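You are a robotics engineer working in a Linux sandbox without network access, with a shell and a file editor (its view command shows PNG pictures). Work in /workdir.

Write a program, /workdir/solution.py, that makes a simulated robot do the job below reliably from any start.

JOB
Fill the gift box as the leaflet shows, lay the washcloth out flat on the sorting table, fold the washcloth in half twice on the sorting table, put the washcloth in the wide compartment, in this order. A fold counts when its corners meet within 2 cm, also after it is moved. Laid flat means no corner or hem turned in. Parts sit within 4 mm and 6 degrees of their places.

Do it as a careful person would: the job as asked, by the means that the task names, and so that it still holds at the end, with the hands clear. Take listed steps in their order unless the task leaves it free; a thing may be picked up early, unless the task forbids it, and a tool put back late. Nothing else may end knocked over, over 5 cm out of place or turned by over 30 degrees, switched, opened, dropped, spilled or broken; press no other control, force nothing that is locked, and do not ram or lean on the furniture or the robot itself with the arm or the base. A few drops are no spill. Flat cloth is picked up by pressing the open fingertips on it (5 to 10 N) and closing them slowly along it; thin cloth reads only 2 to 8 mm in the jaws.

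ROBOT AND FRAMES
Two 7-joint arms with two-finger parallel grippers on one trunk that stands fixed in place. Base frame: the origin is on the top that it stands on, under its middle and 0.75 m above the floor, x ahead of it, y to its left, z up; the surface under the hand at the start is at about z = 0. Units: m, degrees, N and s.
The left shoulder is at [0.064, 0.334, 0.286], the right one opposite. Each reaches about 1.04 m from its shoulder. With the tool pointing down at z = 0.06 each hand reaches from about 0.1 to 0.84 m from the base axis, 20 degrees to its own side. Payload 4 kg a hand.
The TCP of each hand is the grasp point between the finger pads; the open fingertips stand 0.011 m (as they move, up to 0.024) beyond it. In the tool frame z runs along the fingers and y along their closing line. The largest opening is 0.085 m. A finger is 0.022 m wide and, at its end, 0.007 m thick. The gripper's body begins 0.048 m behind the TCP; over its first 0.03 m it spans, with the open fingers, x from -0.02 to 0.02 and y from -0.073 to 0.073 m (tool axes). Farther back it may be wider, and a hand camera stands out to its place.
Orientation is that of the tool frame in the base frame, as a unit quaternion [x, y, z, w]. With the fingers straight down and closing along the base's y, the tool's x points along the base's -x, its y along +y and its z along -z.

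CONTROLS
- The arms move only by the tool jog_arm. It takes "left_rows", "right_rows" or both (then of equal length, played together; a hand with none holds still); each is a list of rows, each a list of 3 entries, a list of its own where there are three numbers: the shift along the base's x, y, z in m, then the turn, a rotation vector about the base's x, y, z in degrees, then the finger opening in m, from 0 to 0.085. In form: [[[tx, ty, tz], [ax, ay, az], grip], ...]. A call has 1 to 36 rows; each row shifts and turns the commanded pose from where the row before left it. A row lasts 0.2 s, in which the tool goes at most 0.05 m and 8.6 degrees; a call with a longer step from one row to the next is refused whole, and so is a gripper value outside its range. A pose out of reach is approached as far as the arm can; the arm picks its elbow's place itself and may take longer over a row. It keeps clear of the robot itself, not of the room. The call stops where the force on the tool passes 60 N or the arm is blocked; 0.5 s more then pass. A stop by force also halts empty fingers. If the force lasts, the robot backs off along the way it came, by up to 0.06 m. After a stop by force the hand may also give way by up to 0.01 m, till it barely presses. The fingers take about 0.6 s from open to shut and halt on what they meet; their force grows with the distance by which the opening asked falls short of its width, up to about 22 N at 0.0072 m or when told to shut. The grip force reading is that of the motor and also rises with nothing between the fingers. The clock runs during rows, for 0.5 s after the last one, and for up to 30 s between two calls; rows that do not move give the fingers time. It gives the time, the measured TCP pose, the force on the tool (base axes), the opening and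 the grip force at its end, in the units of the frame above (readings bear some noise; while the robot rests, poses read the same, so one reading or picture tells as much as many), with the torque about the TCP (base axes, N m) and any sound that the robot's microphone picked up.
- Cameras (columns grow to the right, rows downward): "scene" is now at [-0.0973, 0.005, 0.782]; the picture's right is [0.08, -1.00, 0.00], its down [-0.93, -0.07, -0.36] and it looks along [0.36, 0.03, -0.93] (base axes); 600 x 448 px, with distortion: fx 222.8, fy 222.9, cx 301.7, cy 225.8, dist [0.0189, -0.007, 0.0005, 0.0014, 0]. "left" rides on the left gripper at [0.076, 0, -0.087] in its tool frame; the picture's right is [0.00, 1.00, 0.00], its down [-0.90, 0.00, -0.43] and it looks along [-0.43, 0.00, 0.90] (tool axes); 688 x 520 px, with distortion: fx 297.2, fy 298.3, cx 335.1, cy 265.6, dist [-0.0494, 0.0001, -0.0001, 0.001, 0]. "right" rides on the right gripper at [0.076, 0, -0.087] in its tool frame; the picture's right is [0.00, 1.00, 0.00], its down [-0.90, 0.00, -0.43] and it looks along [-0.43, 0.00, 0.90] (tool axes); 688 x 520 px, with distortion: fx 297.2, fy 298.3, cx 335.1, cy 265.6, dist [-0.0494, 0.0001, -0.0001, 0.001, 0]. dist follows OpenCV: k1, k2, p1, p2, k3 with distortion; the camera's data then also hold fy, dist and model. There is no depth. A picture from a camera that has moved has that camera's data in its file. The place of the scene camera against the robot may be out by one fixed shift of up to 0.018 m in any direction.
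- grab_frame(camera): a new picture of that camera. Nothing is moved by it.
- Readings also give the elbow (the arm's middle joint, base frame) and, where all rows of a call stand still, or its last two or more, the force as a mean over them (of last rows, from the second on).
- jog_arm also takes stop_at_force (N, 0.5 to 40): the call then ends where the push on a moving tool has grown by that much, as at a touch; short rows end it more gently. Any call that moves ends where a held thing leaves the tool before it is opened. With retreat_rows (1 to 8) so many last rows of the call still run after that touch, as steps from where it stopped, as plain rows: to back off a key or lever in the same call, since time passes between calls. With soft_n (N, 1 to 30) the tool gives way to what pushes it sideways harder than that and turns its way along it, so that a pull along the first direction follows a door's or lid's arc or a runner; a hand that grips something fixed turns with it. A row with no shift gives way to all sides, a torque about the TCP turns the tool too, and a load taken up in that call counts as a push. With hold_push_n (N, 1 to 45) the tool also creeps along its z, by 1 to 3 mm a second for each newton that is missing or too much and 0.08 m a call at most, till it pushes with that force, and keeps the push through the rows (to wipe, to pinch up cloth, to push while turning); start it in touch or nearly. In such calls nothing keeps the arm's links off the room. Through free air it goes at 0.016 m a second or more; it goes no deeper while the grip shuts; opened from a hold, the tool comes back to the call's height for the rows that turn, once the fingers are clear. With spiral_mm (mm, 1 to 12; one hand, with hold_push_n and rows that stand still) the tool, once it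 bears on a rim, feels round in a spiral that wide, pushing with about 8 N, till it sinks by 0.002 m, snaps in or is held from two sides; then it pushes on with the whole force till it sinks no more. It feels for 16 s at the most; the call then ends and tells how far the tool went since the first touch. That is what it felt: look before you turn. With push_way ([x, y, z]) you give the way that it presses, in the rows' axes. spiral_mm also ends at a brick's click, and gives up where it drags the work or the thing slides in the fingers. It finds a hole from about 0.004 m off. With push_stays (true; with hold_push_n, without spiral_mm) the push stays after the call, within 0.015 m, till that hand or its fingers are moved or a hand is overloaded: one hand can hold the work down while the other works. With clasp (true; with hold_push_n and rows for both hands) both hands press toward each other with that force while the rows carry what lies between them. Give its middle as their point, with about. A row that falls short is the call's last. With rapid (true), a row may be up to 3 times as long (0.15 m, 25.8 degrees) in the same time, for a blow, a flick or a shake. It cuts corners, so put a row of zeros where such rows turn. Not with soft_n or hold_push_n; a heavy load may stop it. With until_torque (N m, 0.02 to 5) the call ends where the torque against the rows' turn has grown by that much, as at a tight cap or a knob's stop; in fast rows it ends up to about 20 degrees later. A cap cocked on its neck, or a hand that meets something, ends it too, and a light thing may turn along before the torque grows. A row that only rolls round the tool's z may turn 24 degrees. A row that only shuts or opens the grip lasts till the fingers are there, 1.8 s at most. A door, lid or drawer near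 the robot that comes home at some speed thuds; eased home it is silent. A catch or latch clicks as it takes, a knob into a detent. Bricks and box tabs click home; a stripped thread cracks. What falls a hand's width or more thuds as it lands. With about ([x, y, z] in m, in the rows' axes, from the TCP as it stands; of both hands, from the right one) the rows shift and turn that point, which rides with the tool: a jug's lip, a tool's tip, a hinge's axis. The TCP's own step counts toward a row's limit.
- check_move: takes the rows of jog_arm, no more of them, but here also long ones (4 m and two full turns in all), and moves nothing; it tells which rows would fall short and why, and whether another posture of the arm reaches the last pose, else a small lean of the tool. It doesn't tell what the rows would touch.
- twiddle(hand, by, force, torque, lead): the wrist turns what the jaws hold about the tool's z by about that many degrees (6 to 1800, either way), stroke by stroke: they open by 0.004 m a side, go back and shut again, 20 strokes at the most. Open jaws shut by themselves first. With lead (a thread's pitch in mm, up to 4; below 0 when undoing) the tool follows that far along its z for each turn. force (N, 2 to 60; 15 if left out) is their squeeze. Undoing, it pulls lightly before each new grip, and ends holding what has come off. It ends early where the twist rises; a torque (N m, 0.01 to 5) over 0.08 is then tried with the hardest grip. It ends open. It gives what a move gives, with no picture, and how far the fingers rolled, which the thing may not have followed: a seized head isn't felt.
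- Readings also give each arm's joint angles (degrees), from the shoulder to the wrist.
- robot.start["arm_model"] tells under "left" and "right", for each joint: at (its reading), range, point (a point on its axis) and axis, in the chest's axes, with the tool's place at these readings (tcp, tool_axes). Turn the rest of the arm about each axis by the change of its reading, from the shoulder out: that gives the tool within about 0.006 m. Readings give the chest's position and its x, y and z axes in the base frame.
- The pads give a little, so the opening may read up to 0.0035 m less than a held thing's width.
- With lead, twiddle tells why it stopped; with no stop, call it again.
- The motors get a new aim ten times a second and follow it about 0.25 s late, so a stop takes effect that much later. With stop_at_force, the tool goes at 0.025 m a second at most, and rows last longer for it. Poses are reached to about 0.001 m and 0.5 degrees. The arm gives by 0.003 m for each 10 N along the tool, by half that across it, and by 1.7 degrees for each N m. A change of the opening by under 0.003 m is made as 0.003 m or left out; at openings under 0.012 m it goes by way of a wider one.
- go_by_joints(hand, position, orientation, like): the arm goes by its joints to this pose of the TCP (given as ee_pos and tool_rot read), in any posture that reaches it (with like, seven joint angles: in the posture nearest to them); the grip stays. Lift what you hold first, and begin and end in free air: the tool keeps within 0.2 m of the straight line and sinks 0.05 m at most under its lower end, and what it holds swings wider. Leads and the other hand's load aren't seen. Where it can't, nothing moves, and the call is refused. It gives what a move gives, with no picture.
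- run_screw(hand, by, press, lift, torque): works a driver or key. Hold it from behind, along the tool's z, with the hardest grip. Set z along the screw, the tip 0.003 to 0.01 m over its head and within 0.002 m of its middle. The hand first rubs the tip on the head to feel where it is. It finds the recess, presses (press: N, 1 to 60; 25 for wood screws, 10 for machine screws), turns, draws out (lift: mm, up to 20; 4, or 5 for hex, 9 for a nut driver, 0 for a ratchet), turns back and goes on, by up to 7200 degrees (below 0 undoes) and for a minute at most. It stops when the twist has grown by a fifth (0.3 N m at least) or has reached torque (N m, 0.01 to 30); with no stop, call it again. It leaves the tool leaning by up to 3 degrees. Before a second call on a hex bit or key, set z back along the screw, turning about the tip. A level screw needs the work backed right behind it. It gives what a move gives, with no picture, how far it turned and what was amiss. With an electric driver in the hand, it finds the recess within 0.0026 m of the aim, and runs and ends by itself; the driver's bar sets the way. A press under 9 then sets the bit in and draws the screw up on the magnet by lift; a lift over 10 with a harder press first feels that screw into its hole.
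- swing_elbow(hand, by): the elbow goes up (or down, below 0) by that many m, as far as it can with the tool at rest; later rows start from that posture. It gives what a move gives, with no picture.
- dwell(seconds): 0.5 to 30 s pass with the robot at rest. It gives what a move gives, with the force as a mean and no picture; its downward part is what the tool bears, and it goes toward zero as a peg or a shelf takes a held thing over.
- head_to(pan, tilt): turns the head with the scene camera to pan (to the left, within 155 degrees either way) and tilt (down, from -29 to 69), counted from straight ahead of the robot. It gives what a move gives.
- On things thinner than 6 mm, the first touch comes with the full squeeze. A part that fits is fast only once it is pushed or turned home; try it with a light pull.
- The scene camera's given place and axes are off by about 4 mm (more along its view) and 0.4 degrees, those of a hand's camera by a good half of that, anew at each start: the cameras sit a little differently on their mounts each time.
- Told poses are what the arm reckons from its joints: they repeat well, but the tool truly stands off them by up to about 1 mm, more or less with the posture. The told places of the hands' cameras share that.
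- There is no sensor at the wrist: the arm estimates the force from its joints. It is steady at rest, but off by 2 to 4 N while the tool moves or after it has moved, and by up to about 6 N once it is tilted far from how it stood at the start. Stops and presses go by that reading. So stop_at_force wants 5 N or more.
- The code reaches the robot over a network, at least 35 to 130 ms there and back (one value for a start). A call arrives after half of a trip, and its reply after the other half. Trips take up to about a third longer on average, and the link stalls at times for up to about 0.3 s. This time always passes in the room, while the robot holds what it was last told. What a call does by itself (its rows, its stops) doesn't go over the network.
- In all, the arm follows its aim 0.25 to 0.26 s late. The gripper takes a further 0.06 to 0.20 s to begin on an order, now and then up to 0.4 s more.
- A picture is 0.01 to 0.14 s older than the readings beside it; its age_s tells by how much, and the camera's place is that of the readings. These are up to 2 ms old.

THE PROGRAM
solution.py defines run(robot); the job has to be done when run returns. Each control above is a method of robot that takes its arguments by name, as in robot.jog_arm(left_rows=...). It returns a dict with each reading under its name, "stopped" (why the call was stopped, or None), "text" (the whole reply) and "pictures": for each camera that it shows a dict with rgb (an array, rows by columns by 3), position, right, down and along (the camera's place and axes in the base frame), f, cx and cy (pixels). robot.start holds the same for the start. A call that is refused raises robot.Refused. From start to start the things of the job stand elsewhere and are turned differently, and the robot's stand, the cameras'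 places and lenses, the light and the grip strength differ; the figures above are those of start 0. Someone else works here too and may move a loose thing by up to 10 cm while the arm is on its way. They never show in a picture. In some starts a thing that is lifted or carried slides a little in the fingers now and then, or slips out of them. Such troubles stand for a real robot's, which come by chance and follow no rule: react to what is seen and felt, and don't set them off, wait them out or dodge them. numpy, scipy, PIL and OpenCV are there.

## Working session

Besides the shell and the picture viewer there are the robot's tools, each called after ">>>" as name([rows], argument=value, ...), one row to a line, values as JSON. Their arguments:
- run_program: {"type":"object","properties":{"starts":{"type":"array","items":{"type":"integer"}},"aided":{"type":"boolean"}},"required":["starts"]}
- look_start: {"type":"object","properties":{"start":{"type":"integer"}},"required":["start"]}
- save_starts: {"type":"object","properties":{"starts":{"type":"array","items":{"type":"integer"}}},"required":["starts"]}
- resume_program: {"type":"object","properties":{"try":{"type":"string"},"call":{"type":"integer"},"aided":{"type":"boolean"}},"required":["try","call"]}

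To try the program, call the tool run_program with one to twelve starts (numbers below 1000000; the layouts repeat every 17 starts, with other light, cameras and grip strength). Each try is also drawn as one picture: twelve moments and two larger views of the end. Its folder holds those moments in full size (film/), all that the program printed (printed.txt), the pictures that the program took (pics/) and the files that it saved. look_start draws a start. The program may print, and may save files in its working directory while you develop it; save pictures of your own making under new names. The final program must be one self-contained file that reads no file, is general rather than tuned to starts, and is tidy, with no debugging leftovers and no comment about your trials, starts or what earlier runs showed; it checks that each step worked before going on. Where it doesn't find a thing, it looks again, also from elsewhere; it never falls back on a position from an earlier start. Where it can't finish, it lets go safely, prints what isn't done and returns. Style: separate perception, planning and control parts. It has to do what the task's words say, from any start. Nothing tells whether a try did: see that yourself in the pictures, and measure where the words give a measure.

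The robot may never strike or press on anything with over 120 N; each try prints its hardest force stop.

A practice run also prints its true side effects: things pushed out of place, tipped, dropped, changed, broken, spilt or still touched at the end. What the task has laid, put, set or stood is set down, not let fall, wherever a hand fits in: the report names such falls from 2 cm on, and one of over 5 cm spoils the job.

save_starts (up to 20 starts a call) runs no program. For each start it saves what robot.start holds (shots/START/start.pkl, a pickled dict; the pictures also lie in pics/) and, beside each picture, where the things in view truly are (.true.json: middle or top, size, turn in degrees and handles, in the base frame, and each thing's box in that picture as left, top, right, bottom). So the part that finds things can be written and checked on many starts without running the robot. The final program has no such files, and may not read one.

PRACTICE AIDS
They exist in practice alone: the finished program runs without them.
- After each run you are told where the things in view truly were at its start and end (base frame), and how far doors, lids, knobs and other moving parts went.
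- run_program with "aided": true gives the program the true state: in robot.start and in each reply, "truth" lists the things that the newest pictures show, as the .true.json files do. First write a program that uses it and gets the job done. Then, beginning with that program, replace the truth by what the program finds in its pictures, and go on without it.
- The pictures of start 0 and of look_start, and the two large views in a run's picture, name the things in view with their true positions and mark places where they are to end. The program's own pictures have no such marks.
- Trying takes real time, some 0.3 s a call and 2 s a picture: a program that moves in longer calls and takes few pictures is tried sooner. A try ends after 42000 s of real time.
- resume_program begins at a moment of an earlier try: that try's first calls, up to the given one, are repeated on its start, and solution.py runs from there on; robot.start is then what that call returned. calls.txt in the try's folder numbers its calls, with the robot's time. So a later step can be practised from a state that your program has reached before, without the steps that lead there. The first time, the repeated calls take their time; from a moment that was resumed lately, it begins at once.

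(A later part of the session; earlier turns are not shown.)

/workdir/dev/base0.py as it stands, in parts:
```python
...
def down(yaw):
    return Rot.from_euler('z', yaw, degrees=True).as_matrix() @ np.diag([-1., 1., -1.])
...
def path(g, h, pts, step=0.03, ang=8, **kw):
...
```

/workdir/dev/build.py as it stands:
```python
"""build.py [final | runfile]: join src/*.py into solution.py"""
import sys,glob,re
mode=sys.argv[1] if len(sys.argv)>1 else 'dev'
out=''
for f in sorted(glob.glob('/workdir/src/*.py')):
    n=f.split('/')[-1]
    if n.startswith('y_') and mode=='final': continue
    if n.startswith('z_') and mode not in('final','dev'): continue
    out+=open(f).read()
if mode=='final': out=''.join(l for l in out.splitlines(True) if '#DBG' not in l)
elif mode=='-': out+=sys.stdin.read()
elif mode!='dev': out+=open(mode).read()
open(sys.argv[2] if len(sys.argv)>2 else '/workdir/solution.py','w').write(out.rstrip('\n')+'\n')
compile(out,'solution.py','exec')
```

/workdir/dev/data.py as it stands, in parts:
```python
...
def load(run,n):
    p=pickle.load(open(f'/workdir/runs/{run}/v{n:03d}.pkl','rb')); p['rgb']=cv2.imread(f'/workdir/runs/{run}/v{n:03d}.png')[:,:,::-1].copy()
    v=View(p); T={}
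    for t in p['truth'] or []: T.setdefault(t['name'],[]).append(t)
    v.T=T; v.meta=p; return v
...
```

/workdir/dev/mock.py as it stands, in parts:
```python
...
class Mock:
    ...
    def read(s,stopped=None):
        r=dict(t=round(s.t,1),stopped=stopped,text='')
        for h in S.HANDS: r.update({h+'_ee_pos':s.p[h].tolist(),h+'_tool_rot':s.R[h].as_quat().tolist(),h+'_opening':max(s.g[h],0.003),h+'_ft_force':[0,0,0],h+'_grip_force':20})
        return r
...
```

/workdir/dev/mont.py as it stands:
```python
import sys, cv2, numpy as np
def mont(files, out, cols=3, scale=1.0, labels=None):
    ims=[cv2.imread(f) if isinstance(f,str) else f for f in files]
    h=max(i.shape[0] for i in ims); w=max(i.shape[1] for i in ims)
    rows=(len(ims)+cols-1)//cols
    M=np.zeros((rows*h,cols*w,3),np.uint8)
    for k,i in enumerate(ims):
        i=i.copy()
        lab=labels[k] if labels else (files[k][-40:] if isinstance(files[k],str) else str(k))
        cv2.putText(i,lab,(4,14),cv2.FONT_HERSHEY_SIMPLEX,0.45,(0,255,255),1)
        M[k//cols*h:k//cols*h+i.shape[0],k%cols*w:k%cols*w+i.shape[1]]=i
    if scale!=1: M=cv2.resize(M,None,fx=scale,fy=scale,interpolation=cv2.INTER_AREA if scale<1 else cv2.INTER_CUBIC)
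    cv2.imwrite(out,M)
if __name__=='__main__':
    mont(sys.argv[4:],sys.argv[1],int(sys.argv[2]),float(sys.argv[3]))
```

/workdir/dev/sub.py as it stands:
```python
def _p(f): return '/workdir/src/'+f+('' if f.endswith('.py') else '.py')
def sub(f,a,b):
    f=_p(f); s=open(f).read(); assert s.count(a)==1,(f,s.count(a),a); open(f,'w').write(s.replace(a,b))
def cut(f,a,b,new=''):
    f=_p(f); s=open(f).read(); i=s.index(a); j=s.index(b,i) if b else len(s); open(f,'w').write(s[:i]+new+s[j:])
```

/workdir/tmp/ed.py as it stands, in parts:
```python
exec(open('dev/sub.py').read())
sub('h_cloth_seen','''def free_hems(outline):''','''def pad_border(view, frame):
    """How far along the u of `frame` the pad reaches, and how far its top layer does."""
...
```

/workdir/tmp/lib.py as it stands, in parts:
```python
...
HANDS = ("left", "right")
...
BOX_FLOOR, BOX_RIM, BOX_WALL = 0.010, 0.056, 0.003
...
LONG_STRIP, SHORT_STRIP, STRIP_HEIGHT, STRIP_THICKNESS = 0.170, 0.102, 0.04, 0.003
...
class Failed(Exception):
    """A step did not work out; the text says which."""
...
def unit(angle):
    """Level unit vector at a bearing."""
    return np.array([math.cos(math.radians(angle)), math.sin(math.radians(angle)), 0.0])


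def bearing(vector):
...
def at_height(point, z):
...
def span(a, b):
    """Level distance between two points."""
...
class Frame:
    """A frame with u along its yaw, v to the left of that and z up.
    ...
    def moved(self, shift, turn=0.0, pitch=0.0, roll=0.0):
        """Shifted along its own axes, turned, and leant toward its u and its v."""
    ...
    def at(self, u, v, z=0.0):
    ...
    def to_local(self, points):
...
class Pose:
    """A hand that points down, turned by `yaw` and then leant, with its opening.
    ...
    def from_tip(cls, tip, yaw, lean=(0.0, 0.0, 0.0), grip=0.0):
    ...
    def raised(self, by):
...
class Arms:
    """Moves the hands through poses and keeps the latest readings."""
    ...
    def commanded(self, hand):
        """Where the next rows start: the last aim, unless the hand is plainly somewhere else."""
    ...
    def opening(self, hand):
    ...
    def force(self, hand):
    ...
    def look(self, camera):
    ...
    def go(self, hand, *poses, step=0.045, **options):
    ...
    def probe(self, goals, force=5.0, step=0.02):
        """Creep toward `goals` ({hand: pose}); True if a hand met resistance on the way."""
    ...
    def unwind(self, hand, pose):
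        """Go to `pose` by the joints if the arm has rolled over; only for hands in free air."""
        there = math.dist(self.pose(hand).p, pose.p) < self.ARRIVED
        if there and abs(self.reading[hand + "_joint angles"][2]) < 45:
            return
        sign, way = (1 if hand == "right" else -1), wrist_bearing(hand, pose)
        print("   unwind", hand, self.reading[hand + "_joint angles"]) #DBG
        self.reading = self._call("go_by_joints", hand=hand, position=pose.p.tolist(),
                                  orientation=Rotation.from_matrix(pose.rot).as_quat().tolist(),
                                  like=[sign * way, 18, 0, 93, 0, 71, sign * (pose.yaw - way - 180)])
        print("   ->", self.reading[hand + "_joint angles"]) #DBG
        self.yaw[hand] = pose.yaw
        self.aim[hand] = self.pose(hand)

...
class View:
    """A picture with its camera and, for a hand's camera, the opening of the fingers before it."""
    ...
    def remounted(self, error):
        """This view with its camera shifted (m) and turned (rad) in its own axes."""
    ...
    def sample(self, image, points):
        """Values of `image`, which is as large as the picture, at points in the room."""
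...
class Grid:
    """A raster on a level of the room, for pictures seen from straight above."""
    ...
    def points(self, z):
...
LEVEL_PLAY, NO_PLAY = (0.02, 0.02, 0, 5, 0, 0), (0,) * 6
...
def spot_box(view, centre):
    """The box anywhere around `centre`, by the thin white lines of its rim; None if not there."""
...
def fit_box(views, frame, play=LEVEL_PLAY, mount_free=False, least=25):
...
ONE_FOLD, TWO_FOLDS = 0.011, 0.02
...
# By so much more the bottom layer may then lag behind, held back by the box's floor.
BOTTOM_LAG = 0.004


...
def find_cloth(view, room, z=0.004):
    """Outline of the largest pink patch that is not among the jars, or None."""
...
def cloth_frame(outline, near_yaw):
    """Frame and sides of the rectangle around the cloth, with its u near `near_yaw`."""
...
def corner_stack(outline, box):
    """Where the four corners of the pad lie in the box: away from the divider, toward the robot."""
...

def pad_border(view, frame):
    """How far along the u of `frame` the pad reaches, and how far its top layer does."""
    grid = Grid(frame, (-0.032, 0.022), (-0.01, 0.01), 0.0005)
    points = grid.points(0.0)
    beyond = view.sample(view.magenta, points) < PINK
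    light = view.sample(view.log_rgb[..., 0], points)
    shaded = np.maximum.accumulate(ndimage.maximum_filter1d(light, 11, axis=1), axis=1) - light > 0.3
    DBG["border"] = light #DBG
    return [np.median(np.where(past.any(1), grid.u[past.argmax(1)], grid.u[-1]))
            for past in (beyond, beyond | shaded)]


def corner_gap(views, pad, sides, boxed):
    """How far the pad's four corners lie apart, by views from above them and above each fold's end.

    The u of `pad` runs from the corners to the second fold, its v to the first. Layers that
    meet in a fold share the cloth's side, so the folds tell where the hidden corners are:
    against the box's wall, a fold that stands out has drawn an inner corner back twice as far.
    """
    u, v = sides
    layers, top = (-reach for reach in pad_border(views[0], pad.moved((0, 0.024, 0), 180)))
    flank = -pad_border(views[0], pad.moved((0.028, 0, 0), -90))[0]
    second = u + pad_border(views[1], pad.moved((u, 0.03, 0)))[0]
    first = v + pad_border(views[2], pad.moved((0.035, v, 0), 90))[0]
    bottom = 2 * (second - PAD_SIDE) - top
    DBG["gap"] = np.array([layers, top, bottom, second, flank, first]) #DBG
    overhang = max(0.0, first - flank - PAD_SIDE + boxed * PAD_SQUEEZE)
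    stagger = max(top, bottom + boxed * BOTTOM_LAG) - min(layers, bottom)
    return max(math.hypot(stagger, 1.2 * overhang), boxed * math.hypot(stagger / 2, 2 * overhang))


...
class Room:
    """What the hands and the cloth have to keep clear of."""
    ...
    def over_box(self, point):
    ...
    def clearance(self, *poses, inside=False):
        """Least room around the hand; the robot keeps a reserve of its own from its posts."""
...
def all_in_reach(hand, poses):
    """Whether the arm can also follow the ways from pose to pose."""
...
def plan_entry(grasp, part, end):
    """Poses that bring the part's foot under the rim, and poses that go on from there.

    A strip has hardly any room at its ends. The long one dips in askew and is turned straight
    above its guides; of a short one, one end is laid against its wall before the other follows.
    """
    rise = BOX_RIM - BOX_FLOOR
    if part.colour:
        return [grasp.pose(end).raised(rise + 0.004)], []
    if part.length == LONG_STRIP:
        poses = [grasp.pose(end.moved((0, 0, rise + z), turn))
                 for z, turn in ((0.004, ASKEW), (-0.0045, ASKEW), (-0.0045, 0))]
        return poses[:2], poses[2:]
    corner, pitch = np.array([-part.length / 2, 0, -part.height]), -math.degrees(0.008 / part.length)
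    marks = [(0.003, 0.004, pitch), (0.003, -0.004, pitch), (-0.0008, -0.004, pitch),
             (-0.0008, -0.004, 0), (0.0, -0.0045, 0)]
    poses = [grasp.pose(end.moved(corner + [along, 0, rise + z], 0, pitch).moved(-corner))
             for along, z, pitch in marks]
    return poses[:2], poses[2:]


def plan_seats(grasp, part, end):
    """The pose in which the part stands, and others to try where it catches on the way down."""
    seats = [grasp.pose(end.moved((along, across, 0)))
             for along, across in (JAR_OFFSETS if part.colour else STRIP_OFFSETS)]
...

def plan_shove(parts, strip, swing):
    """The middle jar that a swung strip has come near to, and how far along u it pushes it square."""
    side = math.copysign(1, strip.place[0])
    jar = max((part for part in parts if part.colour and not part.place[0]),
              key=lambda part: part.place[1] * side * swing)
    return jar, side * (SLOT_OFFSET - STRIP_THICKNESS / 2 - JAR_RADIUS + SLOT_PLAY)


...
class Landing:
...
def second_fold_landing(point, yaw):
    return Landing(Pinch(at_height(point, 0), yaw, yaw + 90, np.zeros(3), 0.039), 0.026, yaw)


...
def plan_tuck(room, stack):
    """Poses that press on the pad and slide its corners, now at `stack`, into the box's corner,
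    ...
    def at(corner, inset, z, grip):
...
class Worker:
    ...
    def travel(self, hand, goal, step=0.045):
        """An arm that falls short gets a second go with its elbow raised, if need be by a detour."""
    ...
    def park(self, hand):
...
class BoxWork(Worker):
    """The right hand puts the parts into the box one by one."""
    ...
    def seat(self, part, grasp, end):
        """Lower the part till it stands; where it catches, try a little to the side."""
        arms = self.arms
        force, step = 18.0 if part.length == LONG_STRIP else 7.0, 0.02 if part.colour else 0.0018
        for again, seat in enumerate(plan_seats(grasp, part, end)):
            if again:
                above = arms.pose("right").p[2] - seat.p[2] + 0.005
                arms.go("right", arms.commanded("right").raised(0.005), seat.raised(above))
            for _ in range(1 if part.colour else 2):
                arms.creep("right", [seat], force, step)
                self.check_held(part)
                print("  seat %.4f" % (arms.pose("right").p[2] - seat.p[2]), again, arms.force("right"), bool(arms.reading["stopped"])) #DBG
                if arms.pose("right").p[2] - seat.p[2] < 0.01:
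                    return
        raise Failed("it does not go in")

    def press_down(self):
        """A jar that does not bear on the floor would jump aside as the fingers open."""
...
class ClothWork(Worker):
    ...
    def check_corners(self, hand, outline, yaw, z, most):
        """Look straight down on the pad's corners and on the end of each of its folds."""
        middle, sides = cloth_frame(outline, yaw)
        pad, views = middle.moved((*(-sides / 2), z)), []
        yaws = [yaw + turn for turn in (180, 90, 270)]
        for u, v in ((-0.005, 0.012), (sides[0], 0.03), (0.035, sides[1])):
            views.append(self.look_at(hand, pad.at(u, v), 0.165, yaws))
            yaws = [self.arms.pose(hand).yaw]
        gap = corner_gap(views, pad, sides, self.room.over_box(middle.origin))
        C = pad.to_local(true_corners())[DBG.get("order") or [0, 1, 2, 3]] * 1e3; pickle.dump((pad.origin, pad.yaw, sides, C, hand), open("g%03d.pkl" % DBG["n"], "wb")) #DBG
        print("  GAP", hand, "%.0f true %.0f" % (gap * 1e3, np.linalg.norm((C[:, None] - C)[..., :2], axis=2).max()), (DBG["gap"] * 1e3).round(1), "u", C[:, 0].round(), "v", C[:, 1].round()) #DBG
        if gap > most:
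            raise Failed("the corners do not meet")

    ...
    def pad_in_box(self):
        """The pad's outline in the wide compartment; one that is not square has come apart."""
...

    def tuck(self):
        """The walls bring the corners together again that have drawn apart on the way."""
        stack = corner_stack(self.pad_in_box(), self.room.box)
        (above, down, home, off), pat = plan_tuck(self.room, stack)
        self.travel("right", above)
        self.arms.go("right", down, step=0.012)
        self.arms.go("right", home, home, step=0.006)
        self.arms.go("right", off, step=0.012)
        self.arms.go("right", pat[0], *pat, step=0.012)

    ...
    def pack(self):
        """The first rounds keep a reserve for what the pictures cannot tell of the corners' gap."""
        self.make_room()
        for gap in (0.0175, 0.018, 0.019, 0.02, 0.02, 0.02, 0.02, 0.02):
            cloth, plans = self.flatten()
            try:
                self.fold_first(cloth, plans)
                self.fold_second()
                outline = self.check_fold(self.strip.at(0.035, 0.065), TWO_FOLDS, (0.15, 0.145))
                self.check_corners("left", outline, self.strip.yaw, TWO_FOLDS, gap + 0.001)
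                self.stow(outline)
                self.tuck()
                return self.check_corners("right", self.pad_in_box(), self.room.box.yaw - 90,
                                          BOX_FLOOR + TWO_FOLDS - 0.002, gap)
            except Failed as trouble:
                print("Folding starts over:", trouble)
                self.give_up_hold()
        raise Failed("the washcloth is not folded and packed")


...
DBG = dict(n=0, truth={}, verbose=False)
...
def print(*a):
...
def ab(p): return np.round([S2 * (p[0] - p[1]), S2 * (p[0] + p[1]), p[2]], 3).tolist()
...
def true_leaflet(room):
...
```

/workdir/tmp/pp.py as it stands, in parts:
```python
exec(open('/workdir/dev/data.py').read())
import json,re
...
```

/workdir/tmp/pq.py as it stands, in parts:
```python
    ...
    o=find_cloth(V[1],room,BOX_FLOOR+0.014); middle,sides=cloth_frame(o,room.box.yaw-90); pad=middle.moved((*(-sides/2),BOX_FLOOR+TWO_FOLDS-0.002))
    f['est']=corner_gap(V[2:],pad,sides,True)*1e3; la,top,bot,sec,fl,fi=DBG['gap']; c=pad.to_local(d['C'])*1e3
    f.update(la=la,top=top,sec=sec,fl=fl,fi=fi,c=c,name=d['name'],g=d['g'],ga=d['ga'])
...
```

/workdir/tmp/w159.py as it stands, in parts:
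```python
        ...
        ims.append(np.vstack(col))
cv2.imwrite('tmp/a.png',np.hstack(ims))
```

```bash
cd /workdir; sed -i "s/la,top,bot,sec,fl,fi=DBG\['gap'\];/la,top,bot,sec,fl,fi=DBG['gap']*1e3;/" tmp/pq.py; python3 tmp/pq.py; python3 tmp/pr.py
```

```text
old [21.18 -1.12  1.52] sd 3.68 max 8.9
6 [19.4  -0.85  0.83] sd 4.25 max 9.3
10 [20.82 -1.07  1.3 ] sd 3.76 max 10.0
15 [21.24 -1.17  1.66] sd 3.39 max 6.8
20 [21.41 -1.14  1.53] sd 3.54 max 6.6
30 [20.93 -1.03  1.26] sd 4.03 max 11.9
t10 [20.45 -1.04  1.35] sd 3.76 max 10.1
s10+h0 [19.92 -1.09  1.08  0.32] sd 3.70 max 8.2
255 p 18.2 true 23 g 22.7
201 p 17.4 true 20 g 27.0
204 p 16.7 true 18 g 17.8
208 p 15.4 true 10 g 12.7
244 p 15.2 true 20 g 20.6
236 p 14.3 true 23 g 23.6
191 p 14.0 true 15 g 15.3
192 p 13.8 true 17 g 17.0
202 p 13.8 true 13 g 13.6
195 p 13.5 true 10 g 13.0
203 p 12.6 true 6 g 9.2
247 p 12.6 true 11 g 13.0
248 p 12.3 true 7 g 10.0
206 p 11.5 true 9 g 10.4
250 p 11.4 true 8 g 20.9
194 p 11.3 true 16 g 15.6
200 p 11.2 true 16 g 16.3
249 p 11.1 true 8 g 10.2
old [3.84 0.71] sd 4.15 max 12.7
15 [5.15 0.54] sd 4.30 max 14.4
25 [3.51 0.71] sd 4.20 max 13.2
35 [3.9  0.76] sd 4.08 max 12.5
50 [5.06 0.64] sd 4.28 max 13.0
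n0 [-2.62  0.57  0.74] sd 3.55 max 9.9
n1 [3.12 0.7  0.08] sd 4.14 max 12.4
w0 [2.58 0.66 0.21] sd 4.12 max 13.1
201 z 20 over 8.2 0.7 n0 10.9 n1 5.5 w0 137 [ 9. 29. 14. 10.]
250 z 19 over 3.7 5.5 n0 14.2 n1 12.8 w0 135 [ 9. 28. 14.  9.]
196 z 18 over 9.7 9.2 n0 15.4 n1 10.7 w0 142 [11. 26.  7.  7.]
238 z 14 over 5.4 -2.1 n0 13.9 n1 14.6 w0 137 [11. 25. 13. 11.]
254 z 12 over 5.7 6.2 n0 9.0 n1 7.5 w0 132 [10. 23. 11. 10.]
197 z 9 over 8.4 6.9 n0 12.3 n1 15.6 w0 143 [ 9.  7. 17. 12.]
251 z 9 over 1.8 2.8 n0 12.0 n1 9.9 w0 139 [11. 20. 18. 11.]
195 z 9 over 6.0 6.7 n0 8.3 n1 12.6 w0 138 [12. 21. 15. 12.]
[11.7 11.8 12.  12.3 13.2 13.9 14.2 14.2 15.3 15.4] [12.1 12.3 12.4 12.6 12.7 12.8 13.7 14.2 14.6 15.6]
```

```bash
cd /workdir; cat > tmp/e.py <<'E'
exec(open('dev/sub.py').read())
sub('h_cloth_seen',"pad.moved((u, 0.03, 0)))[0]","pad.moved((u, flank + 0.015, 0)))[0]")
sub('h_cloth_seen',"BOTTOM_LAG = 0.004\n","BOTTOM_LAG = 0.0045\n")
sub('p_cloth_job',"(sides[0], 0.03), (0.035","(sides[0], 0.024), (0.035")
E
python3 tmp/e.py; cat > tmp/rej.py <<'E'
exec(open('/workdir/dev/data.py').read())
import json,re
def pic(f):
    p=json.load(open(f[:-4]+'.json')); p['rgb']=cv2.imread(f)[:,:,::-1].copy(); return p
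T=[]
for d in sorted(glob.glob('runs/%s_*/pics'%sys.argv[1])):
    al=sorted(glob.glob(d+'/*.png'),key=lambda f:int(os.path.basename(f).split('_')[0]))
    fs={h:[f for f in al if f.endswith(h+'.png')] for h in HANDS}
    W=[View(pic(f)) for f in fs['right'][1:5]]
    fit=fit_box(W,spot_box(W[0],(0.38,-0.5)).frame,mount_free=True); room=Room(); room.box=fit.frame
    l=next(filter(None,(fit_box([View(pic(f))],fit.frame,NO_PLAY,True) for f in fs['left'][2:6])))
    for h,m,z in (('left',l.mount,TWO_FOLDS),('right',fit.mount,BOX_FLOOR+TWO_FOLDS-0.002)):
        Z=np.array([json.load(open(f[:-4]+'.json'))['position'][2] for f in fs[h]])
        for k in range(len(Z)-3):
            if Z[k]>0.22 and (abs(Z[k+1:k+4]-z-0.16)<0.014).all():
                V=[View(pic(f)).remounted(m) for f in fs[h][k:k+4]]
                o=find_cloth(V[0],room,z if h=='left' else BOX_FLOOR+0.014)
                if o is None or not 0.014<o.area<0.023 or room.over_box(o.centre)!=(h=='right'): continue
                middle,sides=cloth_frame(o,-45 if h=='left' else -135); pad=middle.moved((*(-sides/2),z))
                if span(V[1].position,pad.origin)>0.09: continue
                g=corner_gap(V[1:],pad,sides,h=='right')*1e3
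                builtins.print(d[-8:-5],h,fs[h][k].split('/')[-1][:4],'%.0f'%g,(DBG['gap']*1e3).round().astype(int).tolist(),'<<<'*int(g>17.5))
                if g>17.5:
                    G=Grid(pad,(-0.02,0.08),(-0.02,0.08),0.0005); im=V[1].sample(V[1].rgb,G.points(0))[::-1,:,::-1]
                    im=cv2.convertScaleAbs(im,alpha=170/np.median(im.max(2))); cv2.putText(im,'%s %s %.0f'%(d[-8:-5],h[0],g),(90,20),0,0.5,(0,255,255),1); T.append(im)
T+=[T[0]*0]*(-len(T)%6); cv2.imwrite('tmp/a.png',np.vstack([np.hstack(T[i:i+6]) for i in range(0,len(T),6)]))
E
python3 tmp/rej.py '15[29]'
```

```text
235 left 385_ 16 [-3, 11, 5, 139, -1, 138] 
235 right 414_ 17 [1, 18, 9, 144, 14, 137] 
236 left 360_ 17 [0, 12, 17, 146, -1, 133] 
236 left 490_ 14 [1, 14, 14, 145, -1, 135] 
236 right 389_ 22 [2, 13, 19, 147, 5, 138] <<<
236 right 518_ 19 [5, 11, 20, 146, 9, 136] <<<
237 left 373_ 16 [-1, 13, 14, 144, 0, 137] 
237 right 401_ 17 [4, 18, 11, 146, 12, 146] 
238 left 373_ 17 [0, 13, 8, 142, -4, 136] 
238 right 402_ 14 [0, 12, 7, 141, 8, 139] 
239 left 323_ 16 [2, 12, 15, 145, -1, 138] 
239 right 352_ 14 [1, 11, 10, 142, 13, 139] 
240 left 262_ 5 [0, 0, -5, 129, -5, 121] 
240 left 396_ 14 [0, 13, 11, 143, -1, 136] 
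240 right 425_ 15 [3, 17, 9, 144, 6, 137] 
243 left 361_ 16 [-5, 9, 7, 139, 0, 138] 
243 right 390_ 15 [6, 21, 10, 147, 10, 138] 
244 left 439_ 17 [0, 15, 9, 143, 4, 144] 
244 left 587_ 14 [1, 14, 14, 145, 4, 140] 
244 left 725_ 15 [0, 14, 13, 144, 3, 140] 
244 right 468_ 26 [1, 16, 9, 144, 6, 144] <<<
244 right 615_ 24 [2, 12, 21, 148, 12, 142] <<<
244 right 753_ 20 [3, 7, 19, 144, 9, 138] <<<
245 left 468_ 16 [0, 15, 13, 145, 1, 138] 
245 left 692_ 19 [0, 13, 12, 144, 1, 144] <<<
245 right 497_ 23 [-1, 9, 18, 145, 16, 141] <<<
245 right 721_ 5 [3, 8, 3, 136, 17, 144] 
246 left 572_ 19 [2, 20, 16, 149, -2, 134] <<<
246 right 600_ 17 [2, 17, 5, 142, 4, 136] 
247 left 560_ 12 [0, 12, 12, 143, -3, 129] 
247 left 704_ 15 [0, 13, 15, 145, -2, 131] 
247 right 588_ 19 [2, 14, 16, 146, 6, 134] <<<
247 right 732_ 17 [2, 17, 15, 147, 4, 132] 
248 left 352_ 17 [1, 13, 16, 146, 0, 138] 
248 left 407_ 97 [32, 32, -65, 115, 32, 156] <<<
248 left 521_ 15 [0, 15, 13, 145, 0, 134] 
248 left 665_ 14 [0, 14, 12, 144, -1, 133] 
248 right 381_ 21 [0, 12, 16, 145, 8, 139] <<<
248 right 550_ 19 [1, 19, 12, 147, 6, 136] <<<
248 right 693_ 17 [1, 12, 13, 144, 6, 136] 
249 left 269_ 18 [-2, -2, 17, 139, -3, 118] <<<
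249 left 650_ 13 [-1, 11, 10, 141, 3, 139] 
249 right 678_ 14 [0, 10, 10, 141, 8, 137] 
250 left 396_ 13 [-4, 9, 8, 140, 0, 133] 
250 left 448_ 69 [-3, -3, -71, 94, -1, 113] <<<
250 left 562_ 16 [-3, 10, 3, 138, -1, 139] 
250 right 425_ 19 [1, 20, 2, 142, 8, 136] <<<
250 right 590_ 16 [1, 12, 12, 143, 6, 136] 
251 left 676_ 20 [-1, 12, 17, 146, -2, 137] <<<
251 right 704_ 16 [3, 12, 14, 144, 9, 137] 
252 left 419_ 21 [0, 18, 19, 149, -3, 135] <<<
252 left 564_ 74 [-1, -1, 73, 167, -8, 78] <<<
252 left 846_ 14 [0, 13, 13, 144, -3, 132] 
252 left 1148 18 [-1, 12, 14, 144, -3, 137] <<<
252 left 1379 17 [-1, 10, 14, 143, -3, 134] 
252 left 1580 20 [0, 9, 16, 144, -4, 137] <<<
252 left 1902 14 [0, 13, 6, 141, -4, 131] 
252 right 874_ 21 [3, 20, 20, 151, 10, 138] <<<
252 right 1175 26 [-1, 9, 19, 145, 7, 141] <<<
252 right 1407 22 [2, 14, 16, 146, 5, 141] <<<
252 right 1608 21 [2, 9, 18, 145, 12, 143] <<<
252 right 1929 16 [5, 20, 10, 146, 11, 138] 
253 left 832_ 19 [-3, 11, 1, 137, 0, 143] <<<
253 right 860_ 14 [4, 17, 6, 143, 14, 143] 
254 left 371_ 17 [-1, 11, 15, 144, -3, 134] 
254 right 400_ 15 [5, 17, 13, 146, 9, 141] 
255 left 368_ 17 [3, 14, 17, 147, -1, 139] 
255 right 397_ 22 [9, 17, 26, 153, 7, 134] <<<
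256 left 522_ 17 [-1, 11, 6, 140, 1, 142] 
256 right 550_ 15 [1, 12, 10, 142, 12, 142] 
258 left 707_ 15 [-1, 12, 11, 143, -2, 135] 
258 right 734_ 13 [1, 14, 9, 142, 9, 136] 
```

View /workdir/tmp/a.png

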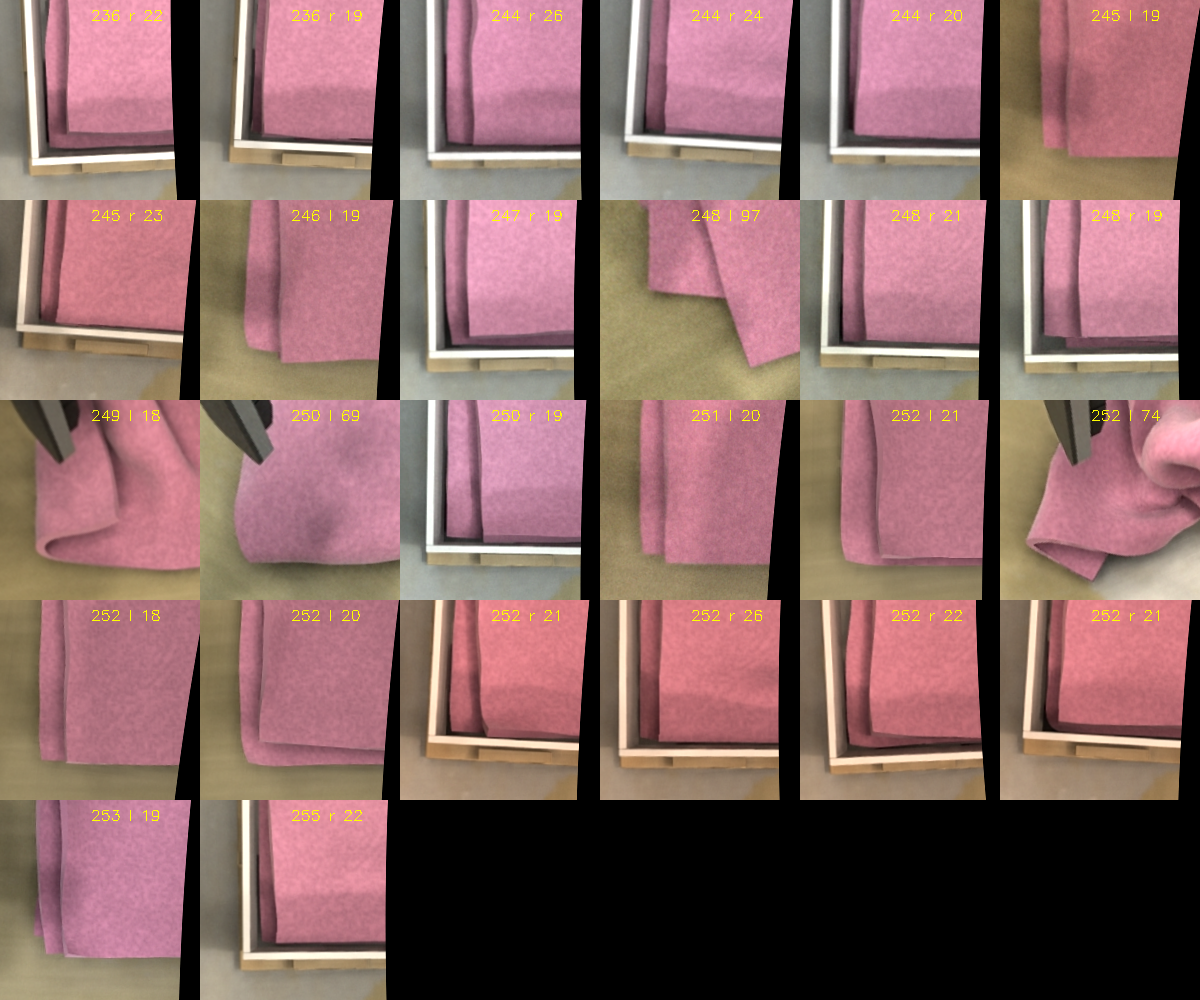

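```bash
cd /workdir; cat > tmp/e.py <<'E'
exec(open('dev/sub.py').read())
sub('k_cloth_plan',"np.zeros(3), 0.039), 0.026, yaw)","np.zeros(3), 0.04), 0.026, yaw)")
sub('h_cloth_seen','''def pad_border(view, frame):''','''def corner_notch(outline, near_yaw):
    """How far the pad's rim falls short of a full corner where the four corners lie."""
    local = cloth_frame(outline, near_yaw)[0].to_local(outline.points)[:, :2]
    near = local[np.linalg.norm(local - local[local.sum(1).argmin()], axis=1) < 0.04]
    return near.sum(1).min() - near.min(0).sum()


def pad_border(view, frame):''')
sub('p_cloth_job','''    def tuck(self):
        """The walls bring the corners together again that have drawn apart on the way."""
        stack = corner_stack(self.pad_in_box(), self.room.box)
        (above, down, home, off), pat = plan_tuck(self.room, stack)
''','''    def tuck(self, most):
        """The walls bring the corners together again that have drawn apart on the way, up to `most`."""
        outline, box = self.pad_in_box(), self.room.box
        if corner_notch(outline, box.yaw - 90) > most:
            raise Failed("an inner corner has curled back")
        (above, down, home, off), pat = plan_tuck(self.room, corner_stack(outline, box))
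''')
sub('p_cloth_job',"self.tuck()","self.tuck(gap - 0.004)")
sub('k_box_plan','''def plan_shove(parts''','''def plan_hold_down(room):
    """The left hand's shut fingers on the floor of the wide compartment, clear of the right hand."""
    box = room.box
    for size, way in itertools.product(range(20, 51, 5), (-60, -45, -30)):
        pose = Pose.from_tip(box.at(0, 0.035, BOX_FLOOR), box.yaw + 270, unit(box.yaw + way) * size)
        if all_in_reach("left", [pose, pose.raised(0.15)]) and room.clearance(pose.raised(0.01), inside=True) > 0:
            return pose
    raise Failed("the left hand does not reach the box")


def plan_shove(parts''')
sub('o_box_job','''                    return
        raise Failed("it does not go in")
''','''                    return
        if part.length == LONG_STRIP:
            self.draw_out()
        raise Failed("it does not go in")

    def draw_out(self):
        """A wedged strip would take the box along, so the left hand holds that down."""
        arms, hold = self.arms, plan_hold_down(self.room)
        try:
            self.travel("left", hold.raised(0.07))
            arms.probe({"left": hold.raised(-0.005)}, force=15.0)
            arms.go("right", arms.commanded("right").raised(0.05), step=0.004)
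        finally:
            self.park("left")
''')
E
python3 tmp/e.py; cat > tmp/r53.py <<'E'
def run(robot):
    arms, room = Arms(robot), Room()
    def show(tag):
        arms.look("right"); T = DBG["truth"]; s, b = T["long strip"][0], T["gift box"][0]
        B = Frame(at_height(b["centre"], 0), b["yaw"]); p = arms.pose("right")
        builtins.print(tag, "strip in box", np.round(B.to_local(s["centre"]) * 1e3, 1), s["yaw"] - b["yaw"], s["tilt"], s["foot_top_z"], "box", ab(b["centre"]), b["yaw"], b.get("tilt"), "tip", np.round(B.to_local(p.tip) * 1e3, 1), "F", ab(arms.force("right")), ab(arms.force("left")), arms.opening("right"))
    arms.grip["right"] = 0
    arms.look("scene"); show("start"); T = DBG["truth"]
    room.box = Frame(at_height(T["gift box"][0]["centre"], 0), T["gift box"][0]["yaw"]); true_leaflet(room)
    w = BoxWork(arms, room); park = w.park
    w.park = lambda hand: (show("pulled"), park(hand))
    DBG["verbose"] = True
    builtins.print(plan_hold_down(room))
    try: w.draw_out()
    except Failed as e: builtins.print(e)
    show("end")
E
cat tmp/r53.py | python3 dev/build.py -; cat > tmp/t.py <<'E'
exec(open('/workdir/dev/data.py').read())
for c in ((0.328,-0.419),(0.292,-0.455),(0.258,-0.419),(0.36,-0.455)):
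    room=Room(); room.box=Frame(np.array([*c,0]),-45)
    try: p=plan_hold_down(room); builtins.print(c,np.linalg.norm(p.lean),bearing(p.lean)+45,room.clearance(p.raised(0.02),inside=True))
    except Failed as e: builtins.print(c,e)
E
python3 tmp/t.py
```

```text
(0.328, -0.419) 20.0 -60.000000000000014 0.015544750038373892
(0.292, -0.455) 20.0 -45.0 0.015646794272336437
(0.258, -0.419) 20.0 -60.000000000000014 0.015544750038373892
(0.36, -0.455) 25.0 -45.0 0.014620947702857842
```

```bash
cd /workdir && cat tmp/r53.py && wc -l solution.py src/*
```

```text
def run(robot):
    arms, room = Arms(robot), Room()
    def show(tag):
        arms.look("right"); T = DBG["truth"]; s, b = T["long strip"][0], T["gift box"][0]
        B = Frame(at_height(b["centre"], 0), b["yaw"]); p = arms.pose("right")
        builtins.print(tag, "strip in box", np.round(B.to_local(s["centre"]) * 1e3, 1), s["yaw"] - b["yaw"], s["tilt"], s["foot_top_z"], "box", ab(b["centre"]), b["yaw"], b.get("tilt"), "tip", np.round(B.to_local(p.tip) * 1e3, 1), "F", ab(arms.force("right")), ab(arms.force("left")), arms.opening("right"))
    arms.grip["right"] = 0
    arms.look("scene"); show("start"); T = DBG["truth"]
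    room.box = Frame(at_height(T["gift box"][0]["centre"], 0), T["gift box"][0]["yaw"]); true_leaflet(room)
    w = BoxWork(arms, room); park = w.park
    w.park = lambda hand: (show("pulled"), park(hand))
    DBG["verbose"] = True
    builtins.print(plan_hold_down(room))
    try: w.draw_out()
    except Failed as e: builtins.print(e)
    show("end")
  2871 solution.py
    44 src/a_head.py
   158 src/b_geometry.py
   197 src/c_control.py
   115 src/d_view.py
   152 src/e_shapes.py
   210 src/f_parts.py
   207 src/h_cloth_seen.py
   182 src/j_room.py
   230 src/k_box_plan.py
   372 src/k_cloth_plan.py
   145 src/n_worker.py
   342 src/o_box_job.py
   423 src/p_cloth_job.py
    78 src/y_debug.py
    21 src/z_main.py
  5747 total
```

>>> resume_program(try="159_start257", call=49, aided=true)

```text
start 257: the program ran to its end; ended at 102 s after 8 calls; force stops 0; side effects: gift long is still touched; picture: runs/164_start257/film.png
truly, at the start (base frame, m): long strip middle [0.531, -0.516, 0.028], turned -45.0 degrees; short strip middle [0.46, -0.587, 0.028], turned -45.0 degrees; short strip middle [0.495, -0.551, 0.028], turned -45.0 degrees; pink jar middle [0.418, -0.633, 0.04], turned -7.0 degrees; yellow jar middle [0.42, -0.769, 0.04], turned -88.0 degrees; green jar middle [0.365, -0.58, 0.04], turned -32.0 degrees; purple jar middle [0.311, -0.633, 0.04], turned -107.0 degrees; orange jar middle [0.475, -0.717, 0.04], turned 19.0 degrees; blue jar middle [0.364, -0.686, 0.04], turned -82.0 degrees; washcloth middle [0.06, -0.143, 0.022], its own corners [[0.095, -0.177, 0.003], [0.057, -0.065, 0.007], [0.008, -0.168, 0.035], [0.061, -0.25, 0.003]], 28% lying open; sorting table top [0.327, -0.224, 0.0], turned -45.0 degrees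; wide compartment top [0.33, -0.417, 0.01], turned -45.0 degrees; gift leaflet middle [0.392, -0.066, 0.133], turned -60.0 degrees; gift box middle [0.292, -0.455, 0.031], turned -45.0 degrees; gift board middle [0.371, -0.534, 0.01], turned -45.0 degrees
truly, at the end (base frame, m): long strip middle [0.23, -0.516, 0.108], turned -44.0 degrees; short strip middle [0.46, -0.587, 0.028], turned -45.0 degrees; short strip middle [0.495, -0.551, 0.028], turned -45.0 degrees; pink jar middle [0.418, -0.633, 0.04], turned -7.0 degrees; green jar middle [0.365, -0.58, 0.04], turned -32.0 degrees; purple jar middle [0.311, -0.634, 0.04], turned -107.0 degrees; orange jar middle [0.475, -0.717, 0.04], turned 19.0 degrees; washcloth middle [0.06, -0.143, 0.022], its own corners [[0.095, -0.177, 0.003], [0.057, -0.065, 0.007], [0.008, -0.168, 0.035], [0.061, -0.25, 0.003]], 28% lying open; sorting table top [0.327, -0.224, 0.0], turned -45.0 degrees; wide compartment top [0.33, -0.416, 0.01], turned -45.0 degrees; gift box middle [0.292, -0.454, 0.031], turned -45.0 degrees; gift board middle [0.371, -0.534, 0.01], turned -45.0 degrees; gift leaflet middle [0.392, -0.066, 0.133], turned -60.0 degrees
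start strip in box [  1.4 -89.1  59. ] 1.0 5 [0.031, 0.086] box [0.527, -0.114, 0.031] -45.0 0 tip [  0.4 -88.2  54.1] F [-1.485, 0.919, -0.5] [2.828, -5.091, -1.5] 0.003
Pose(p=array([ 0.31674874, -0.42004278,  0.03255262]), yaw=225.0, lean=array([ 1.2246468e-15, -2.0000000e+01,  0.0000000e+00]), grip=0.0)
pulled strip in box [  0.  -87.7 108. ] 1.0 5 [0.081, 0.136] box [0.528, -0.115, 0.031] -45.0 0 tip [ -0.8 -87.3 103.7] F [-2.051, 1.344, -1.0] [-3.748, 0.212, 10.7] 0.003
end strip in box [  0.  -87.7 108. ] 1.0 5 [0.08, 0.136] box [0.528, -0.115, 0.031] -45.0 0 tip [ -0.9 -87.4 103.4] F [-1.98, 1.414, -0.9] [0.707, -2.404, -1.7] 0.003
```

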